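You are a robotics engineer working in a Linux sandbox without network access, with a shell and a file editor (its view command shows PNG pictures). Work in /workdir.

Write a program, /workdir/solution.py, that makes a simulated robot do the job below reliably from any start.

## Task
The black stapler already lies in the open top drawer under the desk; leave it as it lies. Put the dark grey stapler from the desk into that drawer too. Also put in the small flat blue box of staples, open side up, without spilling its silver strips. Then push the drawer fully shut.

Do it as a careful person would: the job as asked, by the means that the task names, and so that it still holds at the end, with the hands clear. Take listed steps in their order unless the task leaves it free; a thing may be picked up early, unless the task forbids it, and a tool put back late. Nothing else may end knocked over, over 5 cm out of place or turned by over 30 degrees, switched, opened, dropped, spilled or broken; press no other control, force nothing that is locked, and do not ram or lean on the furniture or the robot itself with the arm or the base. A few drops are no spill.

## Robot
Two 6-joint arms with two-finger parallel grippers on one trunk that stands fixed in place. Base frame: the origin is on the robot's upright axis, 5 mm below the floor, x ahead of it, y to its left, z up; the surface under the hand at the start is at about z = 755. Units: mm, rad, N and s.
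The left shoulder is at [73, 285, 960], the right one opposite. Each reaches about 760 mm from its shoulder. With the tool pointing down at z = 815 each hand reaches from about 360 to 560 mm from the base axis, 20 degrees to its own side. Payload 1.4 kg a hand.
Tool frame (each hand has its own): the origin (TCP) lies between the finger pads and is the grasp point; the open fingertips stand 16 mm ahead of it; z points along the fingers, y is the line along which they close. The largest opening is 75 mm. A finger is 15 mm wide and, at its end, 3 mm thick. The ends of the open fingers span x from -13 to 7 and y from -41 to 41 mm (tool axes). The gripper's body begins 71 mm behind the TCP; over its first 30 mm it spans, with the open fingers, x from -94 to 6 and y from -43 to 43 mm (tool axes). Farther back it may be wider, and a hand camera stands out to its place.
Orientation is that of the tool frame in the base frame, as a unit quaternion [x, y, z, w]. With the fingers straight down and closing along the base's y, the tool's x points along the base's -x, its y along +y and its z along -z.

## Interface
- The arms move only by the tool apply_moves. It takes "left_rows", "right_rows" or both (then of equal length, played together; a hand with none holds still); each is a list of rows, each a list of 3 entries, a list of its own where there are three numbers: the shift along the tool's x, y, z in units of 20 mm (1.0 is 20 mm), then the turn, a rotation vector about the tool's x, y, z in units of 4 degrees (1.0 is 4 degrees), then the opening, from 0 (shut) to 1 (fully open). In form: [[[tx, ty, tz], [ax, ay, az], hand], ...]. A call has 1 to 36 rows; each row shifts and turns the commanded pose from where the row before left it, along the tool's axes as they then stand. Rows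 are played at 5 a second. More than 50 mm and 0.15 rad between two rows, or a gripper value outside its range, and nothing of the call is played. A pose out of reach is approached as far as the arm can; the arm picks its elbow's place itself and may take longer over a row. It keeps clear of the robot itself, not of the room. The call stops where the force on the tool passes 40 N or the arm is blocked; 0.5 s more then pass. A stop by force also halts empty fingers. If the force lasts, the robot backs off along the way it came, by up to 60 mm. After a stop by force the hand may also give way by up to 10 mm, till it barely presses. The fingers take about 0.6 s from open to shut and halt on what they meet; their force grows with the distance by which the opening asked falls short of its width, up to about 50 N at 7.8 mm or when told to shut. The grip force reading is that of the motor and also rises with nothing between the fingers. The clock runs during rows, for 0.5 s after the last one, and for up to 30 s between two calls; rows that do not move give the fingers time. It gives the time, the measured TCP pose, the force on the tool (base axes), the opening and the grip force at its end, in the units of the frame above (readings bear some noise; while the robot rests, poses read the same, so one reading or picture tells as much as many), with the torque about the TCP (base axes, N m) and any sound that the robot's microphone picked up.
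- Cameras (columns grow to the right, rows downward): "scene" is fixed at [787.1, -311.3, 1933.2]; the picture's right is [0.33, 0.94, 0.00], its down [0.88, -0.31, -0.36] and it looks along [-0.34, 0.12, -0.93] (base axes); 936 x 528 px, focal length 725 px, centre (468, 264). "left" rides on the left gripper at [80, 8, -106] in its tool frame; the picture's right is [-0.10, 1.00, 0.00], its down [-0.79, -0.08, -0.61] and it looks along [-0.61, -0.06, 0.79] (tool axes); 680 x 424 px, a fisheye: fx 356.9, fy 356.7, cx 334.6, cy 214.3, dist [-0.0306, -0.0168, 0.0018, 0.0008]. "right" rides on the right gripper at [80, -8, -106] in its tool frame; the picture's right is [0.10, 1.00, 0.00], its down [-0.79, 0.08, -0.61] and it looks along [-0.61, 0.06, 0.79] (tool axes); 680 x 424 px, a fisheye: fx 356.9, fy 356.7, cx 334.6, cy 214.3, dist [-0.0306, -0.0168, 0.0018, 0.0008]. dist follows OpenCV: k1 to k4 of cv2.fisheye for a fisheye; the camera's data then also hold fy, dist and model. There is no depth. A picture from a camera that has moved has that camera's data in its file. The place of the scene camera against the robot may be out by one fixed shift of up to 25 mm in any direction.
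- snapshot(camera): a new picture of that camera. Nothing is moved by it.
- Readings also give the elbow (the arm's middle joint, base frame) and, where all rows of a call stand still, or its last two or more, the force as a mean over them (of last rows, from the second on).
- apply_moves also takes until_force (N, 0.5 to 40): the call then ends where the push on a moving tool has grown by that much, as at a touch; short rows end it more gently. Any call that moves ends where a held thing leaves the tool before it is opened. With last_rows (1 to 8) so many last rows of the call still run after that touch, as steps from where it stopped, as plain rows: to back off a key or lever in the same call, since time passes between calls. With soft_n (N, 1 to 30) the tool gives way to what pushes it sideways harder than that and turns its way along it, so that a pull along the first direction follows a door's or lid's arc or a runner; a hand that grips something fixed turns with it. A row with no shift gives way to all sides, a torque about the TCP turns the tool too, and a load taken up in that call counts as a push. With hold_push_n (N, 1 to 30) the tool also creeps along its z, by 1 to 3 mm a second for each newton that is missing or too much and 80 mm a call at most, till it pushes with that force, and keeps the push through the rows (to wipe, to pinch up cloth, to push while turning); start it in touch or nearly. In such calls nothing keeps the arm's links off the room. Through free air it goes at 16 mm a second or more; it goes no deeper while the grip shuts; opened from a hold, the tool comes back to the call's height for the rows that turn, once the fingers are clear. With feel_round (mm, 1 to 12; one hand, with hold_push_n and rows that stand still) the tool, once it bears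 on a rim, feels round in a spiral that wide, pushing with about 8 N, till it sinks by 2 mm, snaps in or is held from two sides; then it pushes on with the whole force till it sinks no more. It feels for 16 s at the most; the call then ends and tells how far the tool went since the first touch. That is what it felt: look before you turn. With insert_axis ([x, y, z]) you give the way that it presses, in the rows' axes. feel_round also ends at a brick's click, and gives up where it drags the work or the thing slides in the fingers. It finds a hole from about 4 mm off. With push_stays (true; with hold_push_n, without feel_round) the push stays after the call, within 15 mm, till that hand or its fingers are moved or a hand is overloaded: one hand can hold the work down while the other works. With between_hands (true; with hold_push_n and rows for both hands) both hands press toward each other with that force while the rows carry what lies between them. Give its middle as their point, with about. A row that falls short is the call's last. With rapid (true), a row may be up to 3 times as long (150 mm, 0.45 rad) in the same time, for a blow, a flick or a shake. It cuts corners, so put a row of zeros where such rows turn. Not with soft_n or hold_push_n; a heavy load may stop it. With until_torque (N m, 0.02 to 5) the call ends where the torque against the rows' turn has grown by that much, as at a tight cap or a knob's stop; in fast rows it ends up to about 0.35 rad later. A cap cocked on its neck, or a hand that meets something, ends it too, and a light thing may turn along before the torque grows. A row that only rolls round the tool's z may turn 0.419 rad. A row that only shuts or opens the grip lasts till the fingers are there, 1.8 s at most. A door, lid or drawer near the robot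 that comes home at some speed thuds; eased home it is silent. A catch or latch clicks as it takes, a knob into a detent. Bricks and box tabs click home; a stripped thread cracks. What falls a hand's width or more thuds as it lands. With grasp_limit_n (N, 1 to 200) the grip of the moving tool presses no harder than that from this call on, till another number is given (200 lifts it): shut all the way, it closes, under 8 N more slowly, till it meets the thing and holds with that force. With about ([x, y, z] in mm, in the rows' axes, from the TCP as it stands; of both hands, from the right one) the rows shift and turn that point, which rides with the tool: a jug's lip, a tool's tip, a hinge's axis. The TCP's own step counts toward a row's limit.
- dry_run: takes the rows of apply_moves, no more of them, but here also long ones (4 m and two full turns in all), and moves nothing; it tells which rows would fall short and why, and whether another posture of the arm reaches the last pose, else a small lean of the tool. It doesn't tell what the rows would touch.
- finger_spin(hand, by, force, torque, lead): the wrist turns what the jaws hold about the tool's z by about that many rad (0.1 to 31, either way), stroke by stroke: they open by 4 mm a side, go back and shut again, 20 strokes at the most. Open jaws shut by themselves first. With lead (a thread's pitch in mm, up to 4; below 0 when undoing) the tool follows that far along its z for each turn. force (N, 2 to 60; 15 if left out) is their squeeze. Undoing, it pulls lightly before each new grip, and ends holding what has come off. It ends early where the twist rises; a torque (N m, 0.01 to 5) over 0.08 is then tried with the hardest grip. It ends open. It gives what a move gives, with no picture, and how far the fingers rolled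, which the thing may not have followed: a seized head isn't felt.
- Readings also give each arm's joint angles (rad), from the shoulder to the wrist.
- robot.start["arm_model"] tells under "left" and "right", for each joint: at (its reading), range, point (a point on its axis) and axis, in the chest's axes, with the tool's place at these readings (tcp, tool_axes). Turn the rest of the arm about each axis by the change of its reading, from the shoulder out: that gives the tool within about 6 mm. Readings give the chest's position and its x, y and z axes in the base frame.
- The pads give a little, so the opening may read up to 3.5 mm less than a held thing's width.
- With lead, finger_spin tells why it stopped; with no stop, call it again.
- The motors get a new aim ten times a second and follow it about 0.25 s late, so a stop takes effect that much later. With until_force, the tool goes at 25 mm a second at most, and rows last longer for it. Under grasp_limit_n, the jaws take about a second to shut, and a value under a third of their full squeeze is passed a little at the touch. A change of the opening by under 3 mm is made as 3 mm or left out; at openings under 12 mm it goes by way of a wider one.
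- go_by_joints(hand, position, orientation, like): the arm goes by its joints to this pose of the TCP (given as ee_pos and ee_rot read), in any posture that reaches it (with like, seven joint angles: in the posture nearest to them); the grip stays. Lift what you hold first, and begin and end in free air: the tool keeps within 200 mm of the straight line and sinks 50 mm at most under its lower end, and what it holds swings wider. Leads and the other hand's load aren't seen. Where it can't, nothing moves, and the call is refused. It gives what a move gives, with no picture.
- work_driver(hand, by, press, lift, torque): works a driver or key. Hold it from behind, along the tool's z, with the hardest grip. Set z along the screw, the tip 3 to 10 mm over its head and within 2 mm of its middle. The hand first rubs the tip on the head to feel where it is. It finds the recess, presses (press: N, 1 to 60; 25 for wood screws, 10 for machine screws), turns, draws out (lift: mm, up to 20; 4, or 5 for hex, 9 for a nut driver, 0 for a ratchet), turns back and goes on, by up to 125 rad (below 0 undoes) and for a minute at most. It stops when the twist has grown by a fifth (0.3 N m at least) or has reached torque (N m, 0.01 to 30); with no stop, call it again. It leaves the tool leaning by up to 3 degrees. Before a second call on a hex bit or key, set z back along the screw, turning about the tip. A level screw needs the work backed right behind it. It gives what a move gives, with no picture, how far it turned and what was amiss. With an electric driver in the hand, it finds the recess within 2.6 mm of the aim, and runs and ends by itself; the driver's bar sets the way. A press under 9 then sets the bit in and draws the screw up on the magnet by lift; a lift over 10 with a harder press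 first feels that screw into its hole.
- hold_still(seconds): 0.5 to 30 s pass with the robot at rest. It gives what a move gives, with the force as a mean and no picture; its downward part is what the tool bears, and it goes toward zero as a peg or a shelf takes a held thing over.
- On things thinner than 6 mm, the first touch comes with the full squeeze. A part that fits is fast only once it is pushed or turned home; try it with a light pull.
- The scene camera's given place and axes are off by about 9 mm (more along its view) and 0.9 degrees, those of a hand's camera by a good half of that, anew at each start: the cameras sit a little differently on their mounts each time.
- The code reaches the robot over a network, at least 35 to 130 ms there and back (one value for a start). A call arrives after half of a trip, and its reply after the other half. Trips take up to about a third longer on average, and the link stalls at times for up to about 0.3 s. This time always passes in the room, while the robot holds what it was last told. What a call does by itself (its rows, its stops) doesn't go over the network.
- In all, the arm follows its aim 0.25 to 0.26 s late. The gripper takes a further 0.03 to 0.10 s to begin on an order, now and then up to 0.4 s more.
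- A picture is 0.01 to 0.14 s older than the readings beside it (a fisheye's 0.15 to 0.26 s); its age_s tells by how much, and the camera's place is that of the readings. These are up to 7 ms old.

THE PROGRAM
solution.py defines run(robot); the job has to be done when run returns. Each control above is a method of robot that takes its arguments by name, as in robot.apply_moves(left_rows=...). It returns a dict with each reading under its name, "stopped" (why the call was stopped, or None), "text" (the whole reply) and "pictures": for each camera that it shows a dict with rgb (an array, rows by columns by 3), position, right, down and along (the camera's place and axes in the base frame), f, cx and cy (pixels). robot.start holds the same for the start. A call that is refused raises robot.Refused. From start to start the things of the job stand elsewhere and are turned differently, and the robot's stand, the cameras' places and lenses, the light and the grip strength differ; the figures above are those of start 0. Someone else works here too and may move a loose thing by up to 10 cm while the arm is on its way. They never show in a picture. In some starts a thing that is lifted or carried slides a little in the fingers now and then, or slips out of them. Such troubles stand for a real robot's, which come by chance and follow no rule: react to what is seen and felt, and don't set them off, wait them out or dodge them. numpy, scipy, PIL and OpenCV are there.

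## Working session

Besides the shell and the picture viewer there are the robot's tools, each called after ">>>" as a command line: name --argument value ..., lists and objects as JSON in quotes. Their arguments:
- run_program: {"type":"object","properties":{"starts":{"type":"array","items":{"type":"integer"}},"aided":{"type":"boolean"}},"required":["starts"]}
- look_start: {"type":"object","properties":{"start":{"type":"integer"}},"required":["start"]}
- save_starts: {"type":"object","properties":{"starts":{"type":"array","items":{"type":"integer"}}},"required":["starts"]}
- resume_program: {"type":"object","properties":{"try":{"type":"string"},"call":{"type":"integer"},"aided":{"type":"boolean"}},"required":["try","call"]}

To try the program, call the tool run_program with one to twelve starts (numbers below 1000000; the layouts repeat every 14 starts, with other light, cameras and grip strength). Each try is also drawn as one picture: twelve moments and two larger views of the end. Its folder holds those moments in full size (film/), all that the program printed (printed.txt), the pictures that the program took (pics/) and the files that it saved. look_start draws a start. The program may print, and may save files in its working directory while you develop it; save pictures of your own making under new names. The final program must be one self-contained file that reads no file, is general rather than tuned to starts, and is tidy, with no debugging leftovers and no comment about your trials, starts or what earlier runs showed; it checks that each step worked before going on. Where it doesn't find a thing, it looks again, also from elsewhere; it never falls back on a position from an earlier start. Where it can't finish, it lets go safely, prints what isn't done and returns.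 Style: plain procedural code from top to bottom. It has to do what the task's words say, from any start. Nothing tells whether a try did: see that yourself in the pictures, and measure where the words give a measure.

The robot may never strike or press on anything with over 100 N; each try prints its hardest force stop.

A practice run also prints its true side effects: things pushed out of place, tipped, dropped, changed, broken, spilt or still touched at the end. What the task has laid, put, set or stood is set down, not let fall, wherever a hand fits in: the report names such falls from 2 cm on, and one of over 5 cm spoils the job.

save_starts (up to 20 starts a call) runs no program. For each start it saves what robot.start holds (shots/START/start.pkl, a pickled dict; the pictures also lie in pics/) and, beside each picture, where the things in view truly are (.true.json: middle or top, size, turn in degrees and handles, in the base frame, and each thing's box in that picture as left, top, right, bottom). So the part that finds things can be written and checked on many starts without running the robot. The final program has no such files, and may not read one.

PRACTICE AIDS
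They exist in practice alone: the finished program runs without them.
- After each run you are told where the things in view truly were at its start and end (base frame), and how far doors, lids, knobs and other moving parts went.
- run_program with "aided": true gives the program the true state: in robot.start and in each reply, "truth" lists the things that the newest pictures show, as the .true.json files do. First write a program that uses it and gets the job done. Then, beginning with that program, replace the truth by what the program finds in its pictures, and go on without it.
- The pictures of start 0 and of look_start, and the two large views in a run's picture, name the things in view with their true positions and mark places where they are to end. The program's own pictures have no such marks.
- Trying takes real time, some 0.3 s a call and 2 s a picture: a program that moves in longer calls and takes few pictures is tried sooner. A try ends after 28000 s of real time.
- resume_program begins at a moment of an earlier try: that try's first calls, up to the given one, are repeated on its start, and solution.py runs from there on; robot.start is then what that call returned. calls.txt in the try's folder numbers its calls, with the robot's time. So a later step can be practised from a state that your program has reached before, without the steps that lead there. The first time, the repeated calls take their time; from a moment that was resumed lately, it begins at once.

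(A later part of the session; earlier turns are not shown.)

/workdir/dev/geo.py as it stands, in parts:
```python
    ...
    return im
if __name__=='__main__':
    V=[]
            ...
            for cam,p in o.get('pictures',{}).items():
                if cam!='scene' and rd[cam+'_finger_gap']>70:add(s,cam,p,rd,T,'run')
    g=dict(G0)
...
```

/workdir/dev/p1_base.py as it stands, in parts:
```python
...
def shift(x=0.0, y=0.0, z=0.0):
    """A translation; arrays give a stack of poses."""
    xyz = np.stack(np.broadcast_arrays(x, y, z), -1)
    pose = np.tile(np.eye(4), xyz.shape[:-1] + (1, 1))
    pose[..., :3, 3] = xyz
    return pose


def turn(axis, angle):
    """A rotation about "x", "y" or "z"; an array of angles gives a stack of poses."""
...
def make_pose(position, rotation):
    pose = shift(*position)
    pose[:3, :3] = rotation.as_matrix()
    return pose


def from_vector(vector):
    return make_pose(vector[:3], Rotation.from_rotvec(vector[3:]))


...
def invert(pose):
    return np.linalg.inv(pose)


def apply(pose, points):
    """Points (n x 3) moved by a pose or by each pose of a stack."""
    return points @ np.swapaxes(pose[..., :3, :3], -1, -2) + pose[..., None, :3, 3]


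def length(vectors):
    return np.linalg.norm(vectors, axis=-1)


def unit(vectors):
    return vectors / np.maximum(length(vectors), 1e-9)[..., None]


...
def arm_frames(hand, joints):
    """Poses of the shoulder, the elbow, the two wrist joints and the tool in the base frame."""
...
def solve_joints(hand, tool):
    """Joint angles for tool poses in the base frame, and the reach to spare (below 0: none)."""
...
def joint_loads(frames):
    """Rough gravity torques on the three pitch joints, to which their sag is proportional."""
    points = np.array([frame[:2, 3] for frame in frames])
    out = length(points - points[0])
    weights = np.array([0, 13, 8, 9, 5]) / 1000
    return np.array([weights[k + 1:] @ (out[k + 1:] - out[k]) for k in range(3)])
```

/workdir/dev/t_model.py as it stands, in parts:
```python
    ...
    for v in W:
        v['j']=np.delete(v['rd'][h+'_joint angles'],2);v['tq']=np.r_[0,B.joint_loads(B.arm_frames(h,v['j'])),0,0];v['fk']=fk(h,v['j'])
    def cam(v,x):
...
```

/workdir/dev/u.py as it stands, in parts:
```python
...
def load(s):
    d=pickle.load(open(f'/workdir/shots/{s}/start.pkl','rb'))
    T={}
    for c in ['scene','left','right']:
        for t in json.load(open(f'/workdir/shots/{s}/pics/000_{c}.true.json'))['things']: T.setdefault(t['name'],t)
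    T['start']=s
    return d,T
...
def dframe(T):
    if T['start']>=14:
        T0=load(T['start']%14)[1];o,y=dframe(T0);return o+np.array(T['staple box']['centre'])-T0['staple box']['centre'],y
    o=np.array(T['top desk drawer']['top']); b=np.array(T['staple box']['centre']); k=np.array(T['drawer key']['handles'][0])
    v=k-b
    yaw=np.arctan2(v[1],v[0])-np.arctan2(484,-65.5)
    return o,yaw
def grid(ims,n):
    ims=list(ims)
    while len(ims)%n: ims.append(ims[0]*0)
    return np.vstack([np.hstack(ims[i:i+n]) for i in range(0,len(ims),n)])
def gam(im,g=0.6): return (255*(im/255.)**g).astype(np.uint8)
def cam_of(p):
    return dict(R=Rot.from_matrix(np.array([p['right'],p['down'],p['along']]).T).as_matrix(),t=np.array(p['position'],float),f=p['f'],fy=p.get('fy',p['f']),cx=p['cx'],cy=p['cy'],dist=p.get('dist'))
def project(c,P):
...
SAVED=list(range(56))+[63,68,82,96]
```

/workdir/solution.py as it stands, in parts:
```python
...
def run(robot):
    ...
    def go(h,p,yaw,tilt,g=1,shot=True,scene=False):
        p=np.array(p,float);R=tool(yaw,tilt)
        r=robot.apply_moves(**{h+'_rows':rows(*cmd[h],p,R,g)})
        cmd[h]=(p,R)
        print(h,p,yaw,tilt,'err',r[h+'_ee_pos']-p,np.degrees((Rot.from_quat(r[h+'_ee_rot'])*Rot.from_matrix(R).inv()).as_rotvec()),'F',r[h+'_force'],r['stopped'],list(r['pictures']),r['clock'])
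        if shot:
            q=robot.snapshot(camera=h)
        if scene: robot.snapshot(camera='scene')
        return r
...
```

```bash
cd /workdir/dev; cat > p2_shapes.py <<'E'


# ---------------------------------------------------------------- shapes

def solid(points, look=None, group=None):
    """A convex body. Its look is the picture channel in which its outline shows and whether it is
    brighter (1) or darker (-1) than what is behind it. Bodies of one group merge in a picture."""
    points = np.array(points, float)
    faces = np.unique(ConvexHull(points).equations.round(5), axis=0)
    return {"points": points, "faces": faces, "look": look, "group": group}


def block(x, y, z):
    return list(itertools.product(x, y, z))


def mirrored(points):
    return np.r_[points, np.array(points) * [1, -1, 1]]


GREY, WOOD, RED = range(3)
DESK_TOP, DESK_EDGE, DESK_END = 280.0, -166.2, 212.5
CABINET_TOP, CABINET_FRONT = 149.2, -145.9
DRAWER_HALF, DRAWER_FRONT, WALL_TOP, FRONT_TOP = 145.6, 168.0, 92.8, 123.7
HANDLE_FRONT, HANDLE_TOP, HANDLE_BOTTOM = 228.0, 92.4, 82.0
DRAWER_TRAVEL = 341.0

DESK = [solid(block((-900, DESK_END), (-800, DESK_EDGE), (DESK_TOP - 0.2, DESK_TOP)), (GREY, 1)),
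        solid(block((-900, DESK_END - 3), (-800, DESK_EDGE - 3), (210, DESK_TOP - 4))),
        solid(block((-198.2, 204.5), (-240, CABINET_FRONT), (131.2, CABINET_TOP)), (WOOD, 1), "wood"),
        solid(block((-198, 203), (-162, CABINET_FRONT), (-400, -28)), None, "wood")]
DRAWER = [solid(block((-198.1, 203), (179.7, 195), (-25.2, FRONT_TOP)), (WOOD, 1), "wood"),
          solid(block((-85.1, 76.7), (216.6, 228.6), (HANDLE_BOTTOM, HANDLE_TOP)), (GREY, 1)),
          solid(block((147.5, 159.8), (-200, 179), (WALL_TOP - 0.2, WALL_TOP)), (GREY, 1)),
          solid(block((-157.9, -DRAWER_HALF), (-200, 179), (WALL_TOP - 0.2, WALL_TOP)), (GREY, 1)),
          solid(block((150, 157), (-200, 176), (-15, WALL_TOP - 4))),
          solid(block((-155, -148), (-200, 176), (-15, WALL_TOP - 4))),
          solid(block((-165, 167), (-200, 176), (-20, -5)))]

FINGER_TIP = FINGER_TIP_
FINGER_ROOT = FINGER_ROOT_
FINGERS = {side: [solid(np.array(FINGER_TIP) * [1, side, 1], (GREY, -1), "hand"),
                  solid(np.array(FINGER_ROOT) * [1, side, 1], (GREY, -1), "hand"),
                  solid(np.array(block((-70, 4), (0, 33), (-75, -52))) * [1, side, 1], None, "hand")]
           for side in (1, -1)}
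PALM = [solid(block((-94, 8), (-60, 60), (-110, -66)), None, "hand")]

# The things have their origin in the middle of their underside and x along their length.
STAPLER_BASE = STAPLER_BASE_
STAPLER_LEVER = STAPLER_LEVER_
SHAPES = {"stapler": [solid(mirrored(STAPLER_BASE), (RED, -1), "stapler"),
                      solid(mirrored(STAPLER_LEVER), (RED, -1), "stapler")],
          "box": [solid(block((-42, 42), (-32.7, 32.7), (0, 14)), (RED, -1), "box")]}

# Balls (x, y, z, radius) that cover the arm, in the frames that arm_frames gives.
UPPER_ARM_BALLS = np.array([(0, 0, z, 45) for z in range(0, 265, 44)], float)
FOREARM_BALLS = np.array([(x, 0, 60, 42) for x in range(20, 246, 45)], float)
WRIST_BALLS = np.array([(0, 0, 0, 45), (40, 0, 45, 40), (74, 0, 65, 42), (74, 0, 0, 38)], float)
HAND_BALLS = np.array([(-44, 0, -125, 42), (80, 0, -110, 26), (45, 0, -122, 16), (15, 0, -130, 16)]
                      + [(x, y, -86, 20) for x in (-78, -44, -10) for y in (-32, 0, 32)], float)
FINGER_BALLS = np.array([(0, 1, 9, 7), (-6, 2, -4, 11), (-6, 6, -22, 12), (-22, 6, -24, 12),
                         (-10, 13, -46, 16), (-36, 12, -48, 16), (-10, 15, -66, 17),
                         (-46, 15, -66, 17)], float)
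CHEST = np.array([(-130, -400, 850), (130, 400, 895)], float)
MAST_BALLS = np.array([(-60, 0, z, 50) for z in range(900, 1500, 40)], float)


def moved_balls(pose, balls):
    centres = apply(pose, balls[:, :3])
    return np.concatenate([centres, np.broadcast_to(balls[:, 3:], centres.shape[:-1] + (1,))], -1)


def finger_balls(gap):
    one = FINGER_BALLS + [0, gap / 2, 0, 0]
    return np.r_[one, one * [1, -1, 1, 1]]


def arm_balls(frames):
    """Balls over an arm and its hand, without the fingers."""
    shoulder, elbow, wrist, _, tool = frames
    return np.concatenate([moved_balls(shoulder, UPPER_ARM_BALLS), moved_balls(elbow, FOREARM_BALLS),
                           moved_balls(wrist, WRIST_BALLS), moved_balls(tool, HAND_BALLS)], -2)
E
cat > shapes.json <<'E'
{"FINGER_TIP_":[[6,0,16],[6,1.5,16],[0,0,16],[-6,0,10],[5,6,-12],[5,0,-12],[-17,0,-12]],
"FINGER_ROOT_":[[5,6,-12],[5,0,-12],[-17,0,-12],[3,25,-52],[3,1,-52],[-48,1,-62]],
"STAPLER_BASE_":[[-69,17,1],[-66,21,1],[60,21,1],[69,10,1],[-69,17,10],[-66,21,10],[60,21,9],[69,10,9]],
"STAPLER_LEVER_":[[-64,17,14],[-65,17,33],[-60,11,42],[60,20,40],[67,10,41],[62,9,61],[56,18,57],[0,20,30],[0,19,46],[0,11,55]]}
E
cat > p3_vision.py <<'E'


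# ---------------------------------------------------------------- calibration

# One vector holds all that the pictures calibrate; these are its parts.
DESK_PLACE, SLID, SCENE_MOUNT = slice(0, 4), 4, slice(5, 11)
ARM_PART = {hand: {"joints": slice(at, at + 6), "sag": slice(at + 6, at + 9),
                   "root": slice(at + 9, at + 12), "mount": slice(at + 12, at + 18)}
            for hand, at in (("right", 11), ("left", 29))}
ARM_DOUBT = np.r_[np.radians([0.7, 1, 1, 3.5, 2.5, 2.5, 0.06, 0.08, 0.4]), 7, 7, 7,
                  4, 4, 4, np.radians([0.5] * 3)]
FIRST_DOUBT = np.r_[30, 30, 12, 0.06, 8, 15, 15, 18, np.radians([0.8] * 3), ARM_DOUBT, ARM_DOUBT]
USUAL_SAG = np.radians([0.08, 0.03, 0.4])
JOINT_PLAY = np.radians([0.1, 0.12, 0.12, 0.25, 0.25, 0.25])
USUAL_FLOOR_HEIGHT = 470.0
STATE_SIZE = len(FIRST_DOUBT)


def desk_pose(state):
    x, y, z, yaw = state[DESK_PLACE]
    return shift(x, y, z) @ turn("z", yaw)


def read_joints(reading, hand):
    return np.delete(reading[hand + "_joint angles"], 2)


def read_pose(reading, hand):
    return make_pose(reading[hand + "_ee_pos"], Rotation.from_quat(reading[hand + "_ee_rot"]))


def joint_errors(state, hand, joints):
    """How far the joints truly lie from their readings."""
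    part = ARM_PART[hand]
    sag = (USUAL_SAG + state[part["sag"]]) * joint_loads(arm_frames(hand, joints))
    return state[part["joints"]] + np.r_[0, sag, 0, 0]


def arm_to_desk(job, hand, state=None):
    """From the frame in which an arm is reckoned to the desk frame. The tool's read position is
    nearly right in the posture that the arm starts in, whatever the errors of its joints."""
    state = job["state"] if state is None else state
    first = job["first joints"][hand]
    read, true = arm_frames(hand, np.array([first, first + joint_errors(state, hand, first)]))[-1]
    return invert(desk_pose(state)) @ shift(*(read[:3, 3] - true[:3, 3] + state[ARM_PART[hand]["root"]]))


def true_frames(job, hand, joints, state=None, play=0.0):
    """The arm's frames in the desk frame, for read joint angles."""
    state = job["state"] if state is None else state
    frames = arm_frames(hand, joints + joint_errors(state, hand, joints) + play)
    return arm_to_desk(job, hand, state) @ np.array(frames)


def tool_pose(job, hand):
    """Where the tool truly is now, in the desk frame."""
    return true_frames(job, hand, read_joints(job["reading"], hand))[-1]


def pose_to_read(job, hand, pose):
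    """What the tool's pose reads when it is truly at this pose of the desk frame."""
    joints, _ = solve_joints(hand, invert(arm_to_desk(job, hand)) @ pose)
    return arm_frames(hand, joints - joint_errors(job["state"], hand, joints))[-1]


# ---------------------------------------------------------------- pictures

def make_shot(camera, picture, reading):
    rgb = cv2.GaussianBlur(picture["rgb"].astype(np.float32), (0, 0), 0.8)
    axes = np.array([picture["right"], picture["down"], picture["along"]]).T
    pose = make_pose(picture["position"], Rotation.from_matrix(axes))
    if camera != "scene":
        pose = invert(arm_frames(camera, read_joints(reading, camera))[-1]) @ pose
    return {"camera": camera, "reading": reading, "mount": pose, "rgb": rgb,
            "channels": [rgb.mean(2), 1.5 * (rgb[..., 0] - 0.8 * rgb[..., 2]), rgb[..., 0]],
            "focal": np.array([picture["f"], picture.get("fy", picture["f"])]),
            "centre": np.array([picture["cx"], picture["cy"]]), "size": np.array(rgb.shape[1::-1]),
            "fisheye": picture["dist"] if picture.get("model") == "fisheye" else None}


def take_shot(job, camera):
    picture = job["robot"].snapshot(camera=camera)["pictures"][camera]
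    return make_shot(camera, picture, job["reading"])


def bent_angle(shot, angle):
    return angle * np.polyval(np.r_[shot["fisheye"][::-1], 1], angle**2)


def project(shot, points):
    """Pixels of points that are given in the camera's frame."""
    if shot["fisheye"] is None:
        flat = points[..., :2] / np.maximum(points[..., 2:], 1e-3)
    else:
        angle = np.arctan2(length(points[..., :2]), points[..., 2])
        flat = unit(points[..., :2]) * bent_angle(shot, np.minimum(angle, 1.6))[..., None]
    return flat * shot["focal"] + shot["centre"]


def sight_rays(shot, pixels):
    flat = (pixels - shot["centre"]) / shot["focal"]
    if shot["fisheye"] is None:
        return unit(np.concatenate([flat, np.ones_like(flat[..., :1])], -1))
    table = np.linspace(0, 1.6, 200)
    angle = np.interp(length(flat), bent_angle(shot, table), table)[..., None]
    return np.concatenate([unit(flat) * np.sin(angle), np.cos(angle)], -1)


def in_picture(shot, pixels):
    inside = ((pixels > 5) & (pixels < shot["size"] - 6)).all(-1)
    if shot["fisheye"] is not None:
        inside &= length((pixels - shot["centre"]) / shot["focal"]) < 0.94
    return inside


def sample(image, pixels):
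    return map_coordinates(image, [pixels[..., 1], pixels[..., 0]], order=1, mode="nearest")


def camera_pose(job, shot, state=None, play=0.0):
    """The camera's pose in the desk frame."""
    state = job["state"] if state is None else state
    camera = shot["camera"]
    if camera == "scene":
        return invert(desk_pose(state)) @ shot["mount"] @ from_vector(state[SCENE_MOUNT])
    tool = true_frames(job, camera, read_joints(shot["reading"], camera), state, play)[-1]
    return tool @ shot["mount"] @ from_vector(state[ARM_PART[camera]["mount"]])


def ray_hits(body, view, rays, grow=0.0):
    """How far the camera's rays go before they meet a solid (inf: they miss it)."""
    normals = body["faces"][:, :3] @ view[:3, :3].T
    height = body["faces"][:, 3] - normals @ view[:3, 3] - grow
    slope = rays @ normals.T + 1e-12
    enter = np.where(slope < 0, -height / slope, -np.inf).max(-1)
    leave = np.where(slope > 0, -height / slope, np.inf).min(-1)
    return np.where((enter < leave) & (enter > 0), enter, np.inf)


def robot_hits(job, shot, view, rays):
    """The same for the robot's chest, mast and arms, but for the arm that bears the camera."""
    base = view @ invert(desk_pose(job["state"]))
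    balls = [moved_balls(base, MAST_BALLS)]
    for hand in HANDS:
        if hand != shot["camera"]:
            frames = view @ true_frames(job, hand, read_joints(shot["reading"], hand))
            fingers = finger_balls(shot["reading"][hand + "_finger_gap"])
            balls += [arm_balls(frames), moved_balls(frames[-1], fingers)]
    balls = np.concatenate(balls)
    along = rays @ balls[:, :3].T
    met = (along > 0) & (length(balls[:, :3])**2 - along**2 < (balls[:, 3] + 12)**2)
    return np.minimum(np.where(met, along, np.inf).min(-1),
                      ray_hits(solid(block(*CHEST.T)), base, rays, 10))


# ---------------------------------------------------------------- matching outlines

def bodies_in(shot, things):
    """The rigid bodies that a picture is matched against, in the order that views_of keeps."""
    hand = [] if shot["camera"] == "scene" else [FINGERS[1], FINGERS[-1], PALM]
    return [SHAPES[thing["name"]] for thing in things] + [DESK, DRAWER] + hand


def views_of(job, shot, things, values):
    """Each body's pose in the camera's frame. The values are the calibration, the play in the
    joints and, for each thing, a move from its expected pose along its own axes."""
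    state, play, moves = np.split(values, [STATE_SIZE, STATE_SIZE + 6])
    desk = invert(camera_pose(job, shot, state, play))
    views, frames, hand = [desk, desk @ shift(y=-state[SLID])], {"desk": desk}, shot["camera"]
    if hand != "scene":
        tool = frames["tool"] = invert(shot["mount"] @ from_vector(state[ARM_PART[hand]["mount"]]))
        half = shot["reading"][hand + "_finger_gap"] / 2
        views += [tool @ shift(y=half), tool @ shift(y=-half), tool]
    return np.array([frames[thing["frame"]] @ thing["pose"] @ from_vector(move)
                     for thing, move in zip(things, moves.reshape(-1, 6))] + views)


def silhouette(shot, body, view, spacing):
    """Points on a solid's outline, with their pixels and the outward directions in the picture."""
    corners = apply(view, body["points"])
    hull = ConvexHull(np.r_[corners, np.zeros((1, 3))], qhull_options="QJ")
    through_eye = (hull.simplices == len(corners)).any(1)
    start, end = corners[np.sort(hull.simplices[through_eye])[:, :2].T]
    spans = length(unit(start) - unit(end)) * shot["focal"][0] / spacing
    marks = np.arange(0.5, spans.sum())
    edge = np.searchsorted(np.cumsum(spans), marks)
    share = 1 - (np.cumsum(spans)[edge] - marks) / spans[edge]
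    start, end, outward = start[edge], end[edge], hull.equations[through_eye, :3][edge]
    share = share * length(start) / (share * length(start) + (1 - share) * length(end))
    points = start + share[:, None] * (end - start)
    pixels = project(shot, points)
    normals = unit(project(shot, points + 0.1 * unit(end - start)) - pixels)[:, ::-1] * [1, -1]
    normals *= np.sign(((project(shot, points + 0.1 * outward) - pixels) * normals).sum(1))[:, None]
    keep = in_picture(shot, pixels)
    return points[keep], pixels[keep], normals[keep]


def outline(shot, bodies, views, spacings):
    """The visible outline points of all bodies, as a table of columns."""
    solids = [(k, part) for k, body in enumerate(bodies) for part in body]
    columns = []
    for k, part in solids:
        if part["look"] is None:
            continue
        points, pixels, normals = silhouette(shot, part, views[k], spacings[k])
        beside = sight_rays(shot, pixels + 2 * normals)
        seen = np.ones(len(points), bool)
        for j, other in solids:
            if other is part:
                continue
            if part["group"] and part["group"] == other["group"]:
                seen &= np.isinf(ray_hits(other, views[j], beside))
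            else:
                seen &= ray_hits(other, views[j], unit(points), 1.5) > length(points) - 1
        count = seen.sum()
        columns.append((np.full(count, k), apply(invert(views[k]), points[seen]), pixels[seen],
                        normals[seen] * -part["look"][1], np.full(count, part["look"][0])))
    return dict(zip(("body", "point", "pixel", "uphill", "channel"), map(np.concatenate, zip(*columns))))


def rows_of(table, which):
    return {name: column[which] for name, column in table.items()}


def points_of(edges, views):
    return apply(views[edges["body"]], edges["point"][:, None])[:, 0]


def find_edges(shot, edges, reach):
    """How far along its normal each outline point finds an edge of the right sense, and if it does."""
    steps = np.arange(-reach - 1.5, reach + 1.6, 0.5)
    uphill = edges["uphill"][:, None, None]
    pixels = (edges["pixel"][:, None, None] + uphill * steps[:, None]
              + uphill[..., ::-1] * [1, -1] * np.array([-1.5, 0, 1.5])[:, None, None])
    profile = np.zeros((len(pixels), len(steps)))
    for k, image in enumerate(shot["channels"]):
        profile[edges["channel"] == k] = sample(image, pixels[edges["channel"] == k]).mean(1)
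    rise = profile[:, 4:] - profile[:, :-4]
    before, here, after, steps = rise[:, :-2], rise[:, 1:-1], rise[:, 2:], steps[3:-3]
    peaks = np.where((here >= before) & (here >= after) & (here > 4), here, 0)
    best = np.arange(len(peaks)), np.argmax(peaks * np.exp(-0.5 * (steps / reach)**2), 1)
    fine = 0.25 * (before - after)[best] / np.minimum((before - 2 * here + after)[best], -1e-6)
    found = peaks[best] > 0
    return np.where(found, steps[best[1]] + fine, reach), found


DIRECTIONS = 12


def direction_bin(vectors):
    turns = np.arctan2(vectors[..., 1], vectors[..., 0]) / (2 * np.pi)
    return np.round(turns * DIRECTIONS).astype(int) % DIRECTIONS


def edge_distances(shot):
    """For each channel and direction, every pixel's distance to the nearest such edge."""
    if "distances" not in shot:
        maps = []
        for image in shot["channels"]:
            smooth = cv2.GaussianBlur(image, (0, 0), 1.0)
            dx, dy = cv2.Sobel(smooth, -1, 1, 0), cv2.Sobel(smooth, -1, 0, 1)
            edge = cv2.Canny(dx.astype(np.int16), dy.astype(np.int16), 18, 36, L2gradient=True) > 0
            slope = np.hypot(dx, dy)
            for angle in np.arange(DIRECTIONS) * 2 * np.pi / DIRECTIONS:
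                such = edge & (dx * np.cos(angle) + dy * np.sin(angle) > 0.88 * slope)
                maps.append(cv2.distanceTransform((~such).astype(np.uint8), cv2.DIST_L2, 3))
        shot["distances"] = np.minimum(maps, 255).astype(np.uint8)
    return shot["distances"]


def edge_support(shot, channel, uphill, pixels, slack):
    """From 1 where an edge of the right direction passes through a pixel to 0 at the slack."""
    column, row = np.moveaxis(np.clip(np.round(pixels), 0, shot["size"] - 1).astype(int), -1, 0)
    distance = edge_distances(shot)[channel * DIRECTIONS + direction_bin(uphill), row, column]
    return np.maximum(1 - distance / slack, 0) * in_picture(shot, pixels)


def linearise(job, shot, things, values, spread):
    """The outline at these values, and how its pixels move with each value."""
    views = views_of(job, shot, things, values)
    edges = outline(shot, bodies_in(shot, things), views, [5] * len(things) + [10, 7, 5, 5, 5])
    points = points_of(edges, views)
    edges = rows_of(edges, robot_hits(job, shot, views[len(things)], unit(points)) > length(points))
    index = np.arange(len(values))
    own = [SCENE_MOUNT] if shot["camera"] == "scene" else ARM_PART[shot["camera"]].values()
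    flow = np.zeros((len(edges["body"]), 2, len(values)))
    for k in np.concatenate([index[:SLID + 1], index[STATE_SIZE:]] + [index[part] for part in own]):
        step = 1e-3 * spread[k]
        moved = views_of(job, shot, things, values + step * (index == k))
        flow[..., k] = (project(shot, points_of(edges, moved)) - edges["pixel"]) / step
    return edges, flow


def rough_step(shot, edges, flow, doubt):
    """A random search, narrowing round by round, for the change that lays the outline on edges."""
    root = np.linalg.cholesky(doubt)
    _, _, modes = np.linalg.svd((flow @ root).reshape(-1, len(root)), full_matrices=False)
    basis = root @ modes[:14].T
    motion = (flow @ basis).reshape(-1, basis.shape[1])
    random = np.random.default_rng(0)
    mean, spread = np.zeros(basis.shape[1]), 1.4 * np.eye(basis.shape[1])
    for _ in range(10):
        scatter = np.sqrt(np.mean((motion @ spread * motion).sum(1)))
        if scatter < 1.5:
            break
        tries = random.multivariate_normal(mean, spread, 1000)
        pixels = edges["pixel"] + (tries @ motion.T).reshape(len(tries), -1, 2)
        score = edge_support(shot, edges["channel"], edges["uphill"], pixels, 3 + 0.5 * scatter).mean(1)
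        best = tries[np.argsort(0.002 * (tries**2).sum(1) - score)[:60]]
        mean, spread = best.mean(0), 0.9 * np.cov(best.T) + 0.1 * spread
    return basis @ mean


def match(job, shot, things=(), learn=True):
    """Fits the calibration and the things (each a name, a frame, an expected pose and its doubt)
    to a picture. Gives the share of the furniture's outline that was found, and the things with
    their fitted pose, the share of their outline that was found and how much of it is in view."""
    extra = np.concatenate([JOINT_PLAY] + [thing["doubt"] for thing in things])
    prior, doubt = np.r_[job["state"], 0 * extra], block_diag(job["doubt"], np.diag(extra**2))
    spread, belief = np.sqrt(np.diag(doubt)), np.linalg.inv(doubt)
    values = prior + rough_step(shot, *linearise(job, shot, things, prior, spread), doubt)
    for reach in (8, 5, 3, 3):
        edges, flow = linearise(job, shot, things, values, spread)
        offset, found = find_edges(shot, edges, reach)
        slope = (flow * edges["uphill"][..., None]).sum(1)
        step = np.zeros(len(values))
        for scale in np.linspace(reach / 2, max(reach / 5, 0.7), 5):
            weight = found / (1 + ((offset - slope @ step) / scale)**2)**2 / 1.5**2
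            sureness = belief + slope.T * weight @ slope
            step = np.linalg.solve(sureness, slope.T * weight @ offset - belief @ (values - prior))
        values = values + step
    on_edge = found & (abs(offset - slope @ step) < 1.5)
    furniture = np.isin(edges["body"] - len(things), (0, 1))
    quality = on_edge[furniture].sum() / max(furniture.sum(), 20)
    views, fitted = views_of(job, shot, things, values), []
    for k, thing in enumerate(things):
        mine = edges["body"] == k
        corners = project(shot, apply(views[k], corners_of(thing["name"]))).astype(np.float32)
        whole = cv2.arcLength(cv2.convexHull(corners), True) / 5
        fitted.append({**thing, "pose": thing["pose"] @ from_vector(values[STATE_SIZE + 6 + 6 * k:][:6]),
                       "found": on_edge[mine].sum() / max(mine.sum(), 8), "in view": mine.sum() / whole})
    if learn and quality > 0.55:
        job["state"] = values[:STATE_SIZE]
        job["doubt"] = np.linalg.inv(sureness)[:STATE_SIZE, :STATE_SIZE] + np.diag((FIRST_DOUBT / 100)**2)
    shot["view"] = views[len(things)]
    DEBUG(locals())
    return quality, fitted


def corners_of(name):
    return np.concatenate([part["points"] for part in SHAPES[name]])


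def find_desk(job, shot):
    """Looks for the desk with its open drawer anywhere in front of the robot."""
    lines = [((-198, 196, FRONT_TOP), (203, 196, FRONT_TOP), (0, -1, 0), WOOD, 14),
             ((-198, 170, FRONT_TOP), (203, 170, FRONT_TOP), (0, 1, 0), WOOD, 10),
             ((-198, CABINET_FRONT, 145), (203, CABINET_FRONT, 145), (0, -1, 0), WOOD, 8),
             ((-300, DESK_EDGE, DESK_TOP), (DESK_END, DESK_EDGE, DESK_TOP), (0, -1, 0), GREY, 10),
             ((DESK_END, DESK_EDGE, DESK_TOP), (DESK_END, -400, DESK_TOP), (-1, 0, 0), GREY, 3),
             ((-85, HANDLE_FRONT, HANDLE_TOP), (77, HANDLE_FRONT, HANDLE_TOP), (0, -1, 0), GREY, 6),
             ((-198, 180, FRONT_TOP), (-198, 195, FRONT_TOP), (1, 0, 0), WOOD, 3),
             ((203, 180, FRONT_TOP), (203, 195, FRONT_TOP), (-1, 0, 0), WOOD, 3)]
    points = np.concatenate([np.linspace(start, end, count) for start, end, _, _, count in lines])
    uphill, channel = (np.repeat([line[k] for line in lines], [line[4] for line in lines], 0) for k in (2, 3))
    x, y = grid(np.arange(250, 760, 15), np.arange(-400, 500, 15))
    guesses = []
    for yaw in np.radians(np.arange(-60, 120, 3)):
        views = invert(shot["mount"]) @ shift(x, y, USUAL_FLOOR_HEIGHT) @ turn("z", yaw)
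        pixels = project(shot, apply(views, points))
        slopes = project(shot, apply(views, points + uphill)) - pixels
        score = edge_support(shot, channel, slopes, pixels, shot["focal"][0] / 45).mean(1)
        guesses.append((score.max(), x[score.argmax()], y[score.argmax()], yaw))
    results = []
    for _, x, y, yaw in sorted(guesses, reverse=True)[:8]:
        trial = {**job, "state": np.zeros(STATE_SIZE), "doubt": np.diag(FIRST_DOUBT**2)}
        trial["state"][DESK_PLACE] = x, y, USUAL_FLOOR_HEIGHT, yaw
        results.append((match(trial, shot)[0], trial))
        if results[-1][0] > 0.85:
            break
    quality, trial = max(results, key=lambda result: result[0])
    if quality > 0.65:
        job.update(trial)
    return quality > 0.65
E
cat > build.py <<'E'
import json,glob,sys,textwrap,re
def fmt(name,pts):
    items=['(%s)'%', '.join('%g'%round(v,1) for v in p) for p in pts];ind=' '*(len(name)+3);lines=['']
    for it in items:
        if len(ind)+len(lines[-1])+len(it)>100:lines.append('')
        lines[-1]+=it+', '
    return '['+('\n'+ind).join(l.rstrip() for l in lines)[:-1]+']'
def source(debug=True):
    s=''.join(open(f).read() for f in sorted(glob.glob('/workdir/dev/p[0-9]_*.py')))
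    for k,v in json.load(open('/workdir/dev/shapes.json')).items():s=s.replace('= '+k,'= '+fmt(k,v))
    if not debug: s=''.join(l for l in s.splitlines(True) if 'DEBUG' not in l)
    return s
if __name__=='__main__':
    open('/workdir/dev/S.py','w').write(source()+'\nLAST={}\ndef DEBUG(d): LAST.clear(); LAST.update(d)\n')
    if 'dev' in sys.argv: open('/workdir/solution.py','w').write(source()+open('/workdir/dev/dbg.py').read()+open('/workdir/dev/logger.py').read())
    if 'final' in sys.argv: open('/workdir/solution.py','w').write(source(False))
E
cat >> u.py <<'E'
def newjob(S,d):
    return {'state':np.zeros(S.STATE_SIZE),'doubt':np.diag(S.FIRST_DOUBT**2),'reading':d,'first joints':{h:S.read_joints(d,h) for h in S.HANDS}}
def truepose(S,T):
    o,y=dframe(T);D=S.shift(*o)@S.turn('z',y);st=T['grey stapler'];b=T['staple box']
    return D,S.invert(D)@S.shift(*st['centre'][:2],o[2]+280)@S.turn('z',np.radians(st['yaw']+90)),S.shift(-88,-266,280)
def overlay(L,k=1.5):
    im=cv2.resize(gam(L['shot']['rgb'][...,::-1].clip(0,255),.7),None,fx=k,fy=k)
    for u,ok in zip(L['edges']['pixel'],L['on_edge']):cv2.circle(im,tuple(int(round((a+.5)*k-.5)) for a in u),1,(0,255,0) if ok else (0,0,255),-1)
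    return im
E
cat > t.py <<'E'
from u import *
import S,time
np.set_printoptions(precision=1)
out=[];t=time.time()
for s in SAVED:
    d,T=load(s);job=newjob(S,d);o,y=dframe(T)
    ok=S.find_desk(job,S.make_shot('scene',d['pictures']['scene'],d));q=[S.LAST['quality']];e0=job['state'][:3]-o
    for h in S.HANDS:
        q.append(S.match(job,S.make_shot(h,d['pictures'][h],d))[0])
        if s==3 and h=='right':cv2.imwrite('v.png',overlay(S.LAST))
    out.append(np.r_[q,e0,job['state'][:3]-o,np.degrees(job['state'][3]-y),job['state'][4]])
    if min(q)<.8 or abs(e0).max()>40:print(s,ok,np.array(q)*100,out[-1][3:])
print(np.mean(out,0),np.std(out,0),time.time()-t)
E
python3 build.py; OMP_NUM_THREADS=1 python3 t.py
```

```text
4 True [37.6 86.  89.2] [-16.8  16.8   4.   -2.    4.2   7.9   0.5  -0.1]
6 True [91.9 79.1 90.6] [ -4.7 -20.6   1.5   0.2  -7.6   6.8  -0.4   0.6]
12 True [91.1 74.1 94. ] [22.7 10.2  0.   5.   0.8 11.3  1.1 -0.4]
21 True [70.6 92.4 88.6] [-8.  12.7 -0.4  0.6  4.   6.9 -0.2  0. ]
24 True [75.9 85.6 88.1] [-12.5  -1.4  -4.3  -0.9  -5.9   4.9  -0.8   0.1]
25 True [85.2 76.3 79.4] [-11.4 -25.9  -1.2  -2.4  -2.9   5.    0.8   0.3]
26 True [91.8 72.  96.1] [23.1  3.7 -3.3  0.7  0.4  4.1  0.2  0. ]
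28 True [17.5 86.2 86.1] [-7.1 15.9  9.  -1.9  5.3 10.3  0.6 -0.5]
34 True [85.7 79.3 86.2] [ 16.7  -7.1 -10.    1.9  -5.4   3.9  -0.3   0.2]
37 True [75.9 86.7 86.2] [-5.9 19.6  0.6  4.9  0.4 -0.5 -0.2 -0.3]
40 True [95.3 75.  96. ] [-25.5   6.9   8.4  -7.9   5.4   7.6   0.5   1.2]
43 True [37.2 91.6 85.7] [-6.8  6.7 -3.7 -2.6 -0.2  8.7  0.3  0.2]
46 True [72.1 89.8 87.4] [-14.8 -11.7  -3.2  -0.1  -1.7   4.3  -0.2   0. ]
47 True [77.6 84.  87.5] [-0.4 -1.7  3.4  0.3  4.5  7.5  0.4  0.2]
54 True [94.1 68.7 94.6] [20.5  2.   0.6  1.7 -1.2  5.2 -0.2 -0.5]
68 True [79.7 85.4 97.7] [-0.6 -3.7 -1.5  0.4 -2.1  3.2  0.5 -0.1]
[ 0.9  0.9  0.9 -0.2 -0.7 -1.6  0.2  0.2  6.3  0.1  0.2] [ 0.1  0.1  0.  13.8 13.2  4.9  2.8  3.   2.6  0.4  0.5] 125.9006073474884
```

View /workdir/dev/v.png

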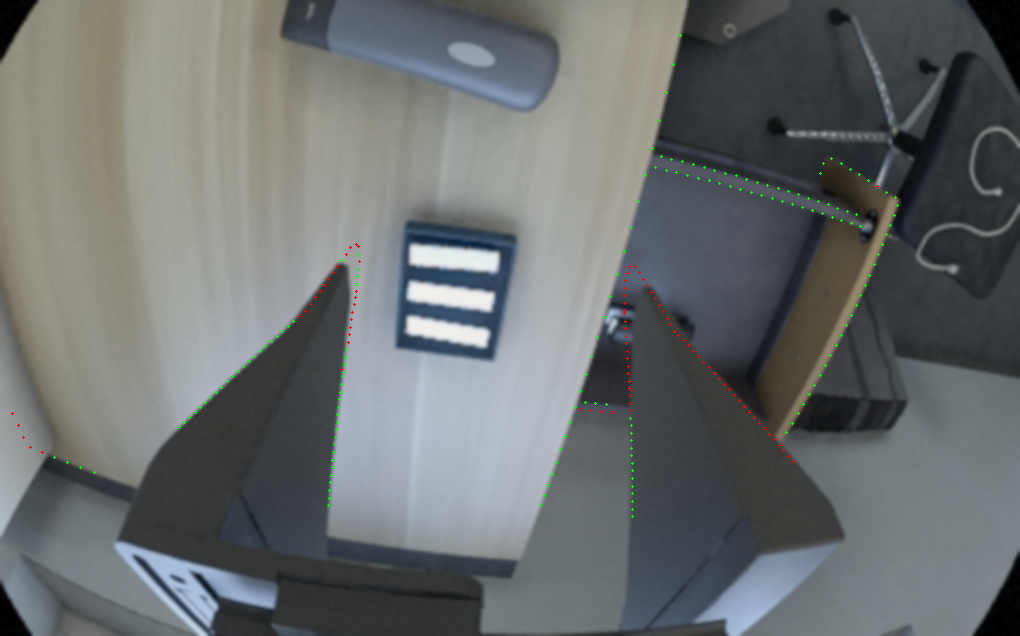

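```bash
cd /workdir/dev; python3 - <<'E'
s=open('p2_shapes.py').read()
s=s.replace("""DESK = [solid(block((-900, DESK_END), (-800, DESK_EDGE), (DESK_TOP - 0.2, DESK_TOP)), (GREY, 1)),
""","""DESK = [solid(block((-550, DESK_END), (-480, DESK_EDGE), (DESK_TOP - 0.2, DESK_TOP)), (GREY, 1), "top"),
        solid(block((-900, DESK_END), (-800, DESK_EDGE), (DESK_TOP - 0.2, DESK_TOP)), None, "top"),
""")
open('p2_shapes.py','w').write(s)
s=open('p3_vision.py').read()
s=s.replace("seen &= ray_hits(other, views[j], unit(points), 1.5) > length(points) - 1","seen &= ray_hits(other, views[j], unit(points), 1.5) > length(points) - 12")
open('p3_vision.py','w').write(s)
import json
J=json.load(open('shapes.json'))
J["FINGER_TIP_"]=[[0,0,16],[0,1.5,16],[-4,0,15],[-8,0,11],[4,6,-12],[4,0,-12],[-19,0,-12],[2,3,5]]
json.dump(J,open('shapes.json','w'))
E
cat > learn.py <<'E'
from u import *
import S,glob,itertools
from scipy.optimize import least_squares
def pairs(V,own,P):
    I=np.array([(i,j) for i,j in itertools.combinations(range(len(V)),2) if own[i]==own[j]]);a,b=V[I[:,0]],V[I[:,1]]
    t=(((P[:,None]-a)*(b-a)).sum(-1)/(((b-a)**2).sum(-1)+1e-9)).clip(0,1)
    return I[S.length(a+t[...,None]*(b-a)-P[:,None]).argmin(1)]
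def res(V,I,views,rays,f):
    a=S.apply(views,V[I[:,0]][:,None])[:,0];b=S.apply(views,V[I[:,1]][:,None])[:,0]
    return (S.unit(np.cross(a,b))*rays).sum(1)*f
def bundle(obs,x,x0,sx,measure,fun,SG,reaches):
    for reach in reaches:
        H=np.diag(1/sx**2);b=(x-x0)/sx**2;Q=[];keep=[]
        for o in obs:
            M=measure(o,x,reach)
            if M is None:continue
            sc=max(reach/5,.6)
            for _ in range(3):
                r=fun(o,M,x,o['m']);w=1/(1+(r/sc)**2)
                Jc=np.array([(fun(o,M,x,o['m']+e*SG*1e-3)-r)/1e-3 for e in np.eye(6)]).T
                Hc=np.linalg.inv(Jc.T*w@Jc+np.eye(6));o['m']=o['m']-SG*(Hc@(Jc.T*w@r+o['m']/SG))
            r=fun(o,M,x,o['m']);w=1/(1+(r/sc)**2);Q.append(np.mean(abs(r)<1))
            Jg=np.array([(fun(o,M,x+e*1e-3,o['m'])-r)/1e-3 for e in np.eye(len(x))]).T;B=Jg.T*w@Jc
            H+=Jg.T*w@Jg-B@Hc@B.T;b+=Jg.T*w@r-B@Hc@(Jc.T*w@r+o['m']/SG);keep.append((o,Hc@B.T))
        dx=-np.linalg.solve(H+np.eye(len(x))*2,b);x=x+dx
        for o,K in keep:o['m']=o['m']-SG*(K@dx)
        print(reach,np.mean(Q).round(3),abs(dx).max().round(2),end='; ')
    m=np.array([o['m'] for o in obs])*[1,1,1,57.3,57.3,57.3];print('\n',m.mean(0),m.std(0))
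    return x
def runshots(s):
    f=glob.glob(f'../runs/00[2-5]_start{s}/log.pkl')
    for n,k,o in pickle.load(open(f[0],'rb'))[1:] if f else []:
        if 'left_ee_pos' in o:rd=o
        for cam,p in o.get('pictures',{}).items():yield cam,p,rd
def slim(sh,k): sh['channels']=[sh['channels'][k]]*3;del sh['rgb'];sh.pop('distances',0);return sh
if __name__=='__main__':
    J=json.load(open('shapes.json'));obs=[]
    for s in SAVED:
        d,T=load(s);R=list(runshots(s))
        for h in S.HANDS:
            sh=[slim(S.make_shot(h,d['pictures'][h],d),0)]+[slim(S.make_shot(h,p,rd),0) for c,p,rd in R if c==h=='right' and rd['right_ee_pos'][2]<885 and rd['right_ee_pos'][1]<-300]
            obs.append(dict(sh=sh,m=np.zeros(6)))
    nt=len(J['FINGER_TIP_']);x0=np.array(J['FINGER_TIP_']+J['FINGER_ROOT_'][3:],float).ravel()
    def verts(x):x=x.reshape(-1,3);return np.r_[x[:nt],x[4:7],x[nt:]]
    own=np.r_[[0]*nt,[1]*6]
    sx=np.full((len(x0)//3,3),3.);sx[[0,2,3,5],1]=.05;sx[[5,nt+1]]=.05;sx[[6,7,nt,nt+2],2]=.05;sx[[0,1],2]=.3;sx=sx.ravel()
    def vw(sh,m):
        t=S.invert(sh['mount']@S.from_vector(m));g=sh['reading'][sh['camera']+'_finger_gap']/2;return np.array([t@S.shift(y=g),t@S.shift(y=-g)@np.diag([1,-1,1,1]),t])
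    def measure(o,x,reach):
        V=verts(x);F=[S.solid(V[:nt],(0,-1),'hand'),S.solid(V[nt:],(0,-1),'hand'),S.FINGERS[1][2]];M=[]
        for sh in o['sh']:
            e=S.outline(sh,[F,F,S.PALM],vw(sh,o['m']),[3]*3);off,fd=S.find_edges(sh,e,reach)
            px=(e['pixel']+off[:,None]*e['uphill'])[fd];e=S.rows_of(e,fd);M.append((pairs(V,own,e['point']),e['body'],S.sight_rays(sh,px)))
        return M
    def fun(o,M,x,m):
        V=verts(x);return np.concatenate([res(V,I,vw(sh,m)[b],r,357) for sh,(I,b,r) in zip(o['sh'],M)])
    x=bundle(obs,x0.copy(),x0,sx,measure,fun,np.r_[3,3,3,[.006]*3],(22,16,10,6,4,3,3,3))
    V=verts(x);print(V.tolist().__len__(),V.round(1).tolist());J['FINGER_TIP_']=V[:nt].round(1).tolist();J['FINGER_ROOT_']=V[nt:].round(1).tolist();json.dump(J,open('shapes_new.json','w'))
E
python3 build.py; time OMP_NUM_THREADS=1 python3 learn.py
```

```text
22 0.461 10.86; 16 0.528 5.71; 10 0.715 3.28; 6 0.831 1.68; 4 0.893 14.72; 3 0.888 4.89; 3 0.924 10.22; 3 0.877 840.81; 
 [  -0.7  -645.33 -453.47   -5.73    0.31    0.57] [88.86 47.56 11.   19.07 18.41  5.96]
14 [[772.2, 0.8, 61.9], [640.9, 25.5, 81.1], [11.2, -0.0, 5.8], [652.5, 6.2, 11.5], [774.7, 16.0, 37.1], [32.2, 66.0, -9.0], [849.2, -20.4, -3.6], [808.5, -9.2, 8.4], [774.7, 16.0, 37.1], [32.2, 66.0, -9.0], [849.2, -20.4, -3.6], [830.8, -11.2, -41.5], [3.1, 2.8, -51.9], [383.5, 70.3, -61.2]]
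real	0m15.533s
user	0m14.915s
sys	0m0.537s
```

```bash
cd /workdir/dev; python3 - <<'E'
s=open('learn.py').read()
s=s.replace("    return I[S.length(a+t[...,None]*(b-a)-P[:,None]).argmin(1)]","    k=S.length(a+t[...,None]*(b-a)-P[:,None]).argmin(1);n=np.arange(len(P));W=np.zeros((len(P),len(V)));W[n,I[k,0]]=1-t[n,k];W[n,I[k,1]]=t[n,k];return W")
i=s.index("def res(");j=s.index("def bundle")
s=s[:i]+"""def res(V,W,views,pn,sh):
    return ((S.project(sh,S.apply(views,(W@V)[:,None])[:,0])-pn[0])*pn[1]).sum(1)
"""+s[j:]
s=s.replace("S.sight_rays(sh,px)","(px,e['uphill'])").replace("r,357)","r,sh)").replace("(22,16,10,6,4,3,3,3)","(22,22,16,16,10,10,6,4,8,4,3,3,3)")
s+="""    ims=[]
    for o in [obs[i] for i in(0,6,14,24)]:
        sh=o['sh'][-1];(W,b,pn)=measure(o,x,3)[-1];px=S.project(sh,S.apply(vw(sh,o['m'])[b],(W@V)[:,None])[:,0])
        im=cv2.cvtColor(cv2.resize(gam(sh['channels'][0]),None,fx=2,fy=2),cv2.COLOR_GRAY2BGR)
        for u in px:im[int(round(u[1]*2+.5)),int(round(u[0]*2+.5))]=0,0,255
        ims.append(im[290:600,330:980])
    cv2.imwrite('v.png',grid(ims,2));m=np.array([o['m'] for o in obs]);print(m[::2].mean(0),m[1::2].mean(0))
"""
open('learn.py','w').write(s)
E
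time OMP_NUM_THREADS=1 python3 learn.py
```

```text
22 0.457 51.48; 22 0.417 12.6; 16 0.597 5.79; 16 0.76 3.65; 10 0.854 64.1; 10 0.478 5.36; 6 0.582 68.5; 4 0.376 254.09; 8 nan 102.93; 4 nan 49.57; 3 nan 13.92; 3 0.385 264.94; 3 0.308 9.77; 
 [ -1.49 -15.31   0.86   0.84  -0.08  -0.03] [19.7  27.65 22.1   1.83  0.91  1.11]
14 [[20.8, 0.0, 16.0], [59.5, 59.4, 6.9], [2.2, -0.1, 185.0], [48.8, -0.2, 224.0], [94.0, -7.6, -42.3], [4.0, -0.0, -12.0], [64.7, -78.0, -12.0], [14.4, -5.2, 5.0], [94.0, -7.6, -42.3], [4.0, -0.0, -12.0], [64.7, -78.0, -12.0], [-41.9, -124.6, -52.1], [3.1, 0.7, -51.6], [123.1, -98.6, -63.0]]
[ -1.77 -21.68   3.33   0.02  -0.     0.01] [-1.2  -8.95 -1.61  0.01 -0.   -0.01]
numpy/_core/fromnumeric.py:3860: RuntimeWarning: Mean of empty slice.
  return _methods._mean(a, axis=axis, dtype=dtype,
numpy/_core/_methods.py:144: RuntimeWarning: invalid value encountered in scalar divide
  ret = ret.dtype.type(ret / rcount)

real	0m25.472s
user	0m24.846s
sys	0m0.439s
```

View /workdir/dev/v.png

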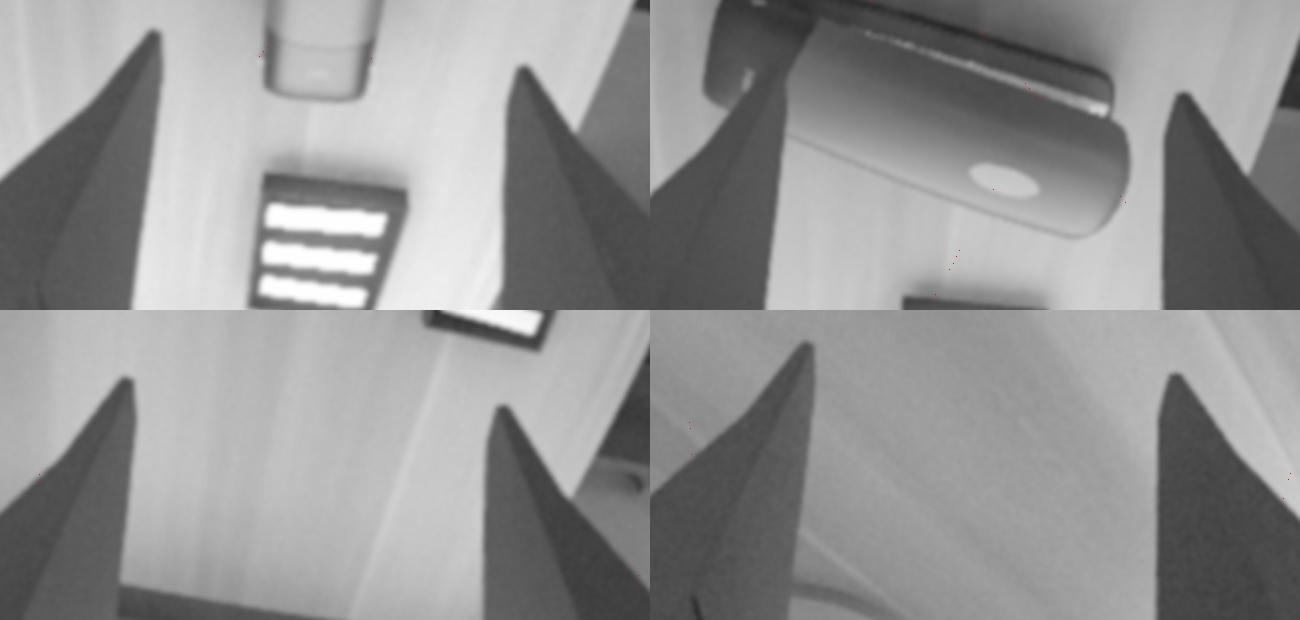

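```bash
cd /workdir/dev; sed -i 's/;Q.append(np.mean(abs(r)<1))/;Q.append(np.mean(abs(r)<1));Hc=np.linalg.inv(Jc.T*w@Jc+np.eye(6))/' learn.py; time OMP_NUM_THREADS=1 python3 learn.py
```

```text
22 0.457 15.33; 22 0.612 6.32; 16 0.769 1.87; 16 0.782 1.89; 10 0.845 0.98; 10 0.852 1.15; 6 0.889 1.41; 4 0.92 1.59; 8 0.876 0.94; 4 0.922 1.05; 3 0.938 1.15; 3 0.938 0.62; 3 0.94 0.67; 
 [-0.54  3.59 -3.85 -0.14  0.1   0.06] [3.09 3.16 5.36 0.27 0.2  0.3 ]
14 [[3.6, 0.3, 12.1], [3.2, 3.2, 15.4], [-1.3, -0.1, 10.1], [-5.5, -0.1, 9.6], [7.9, 6.2, -18.4], [4.0, -0.0, -12.0], [-17.1, -1.3, -11.7], [8.3, 1.7, 5.0], [7.9, 6.2, -18.4], [4.0, -0.0, -12.0], [-17.1, -1.3, -11.7], [8.1, 20.0, -52.0], [3.0, 1.0, -52.0], [-72.4, 4.2, -62.0]]
[-1.14  3.91 -4.48 -0.    0.    0.  ] [ 0.06  3.28 -3.21 -0.    0.    0.  ]
real	0m25.225s
user	0m24.521s
sys	0m0.425s
```

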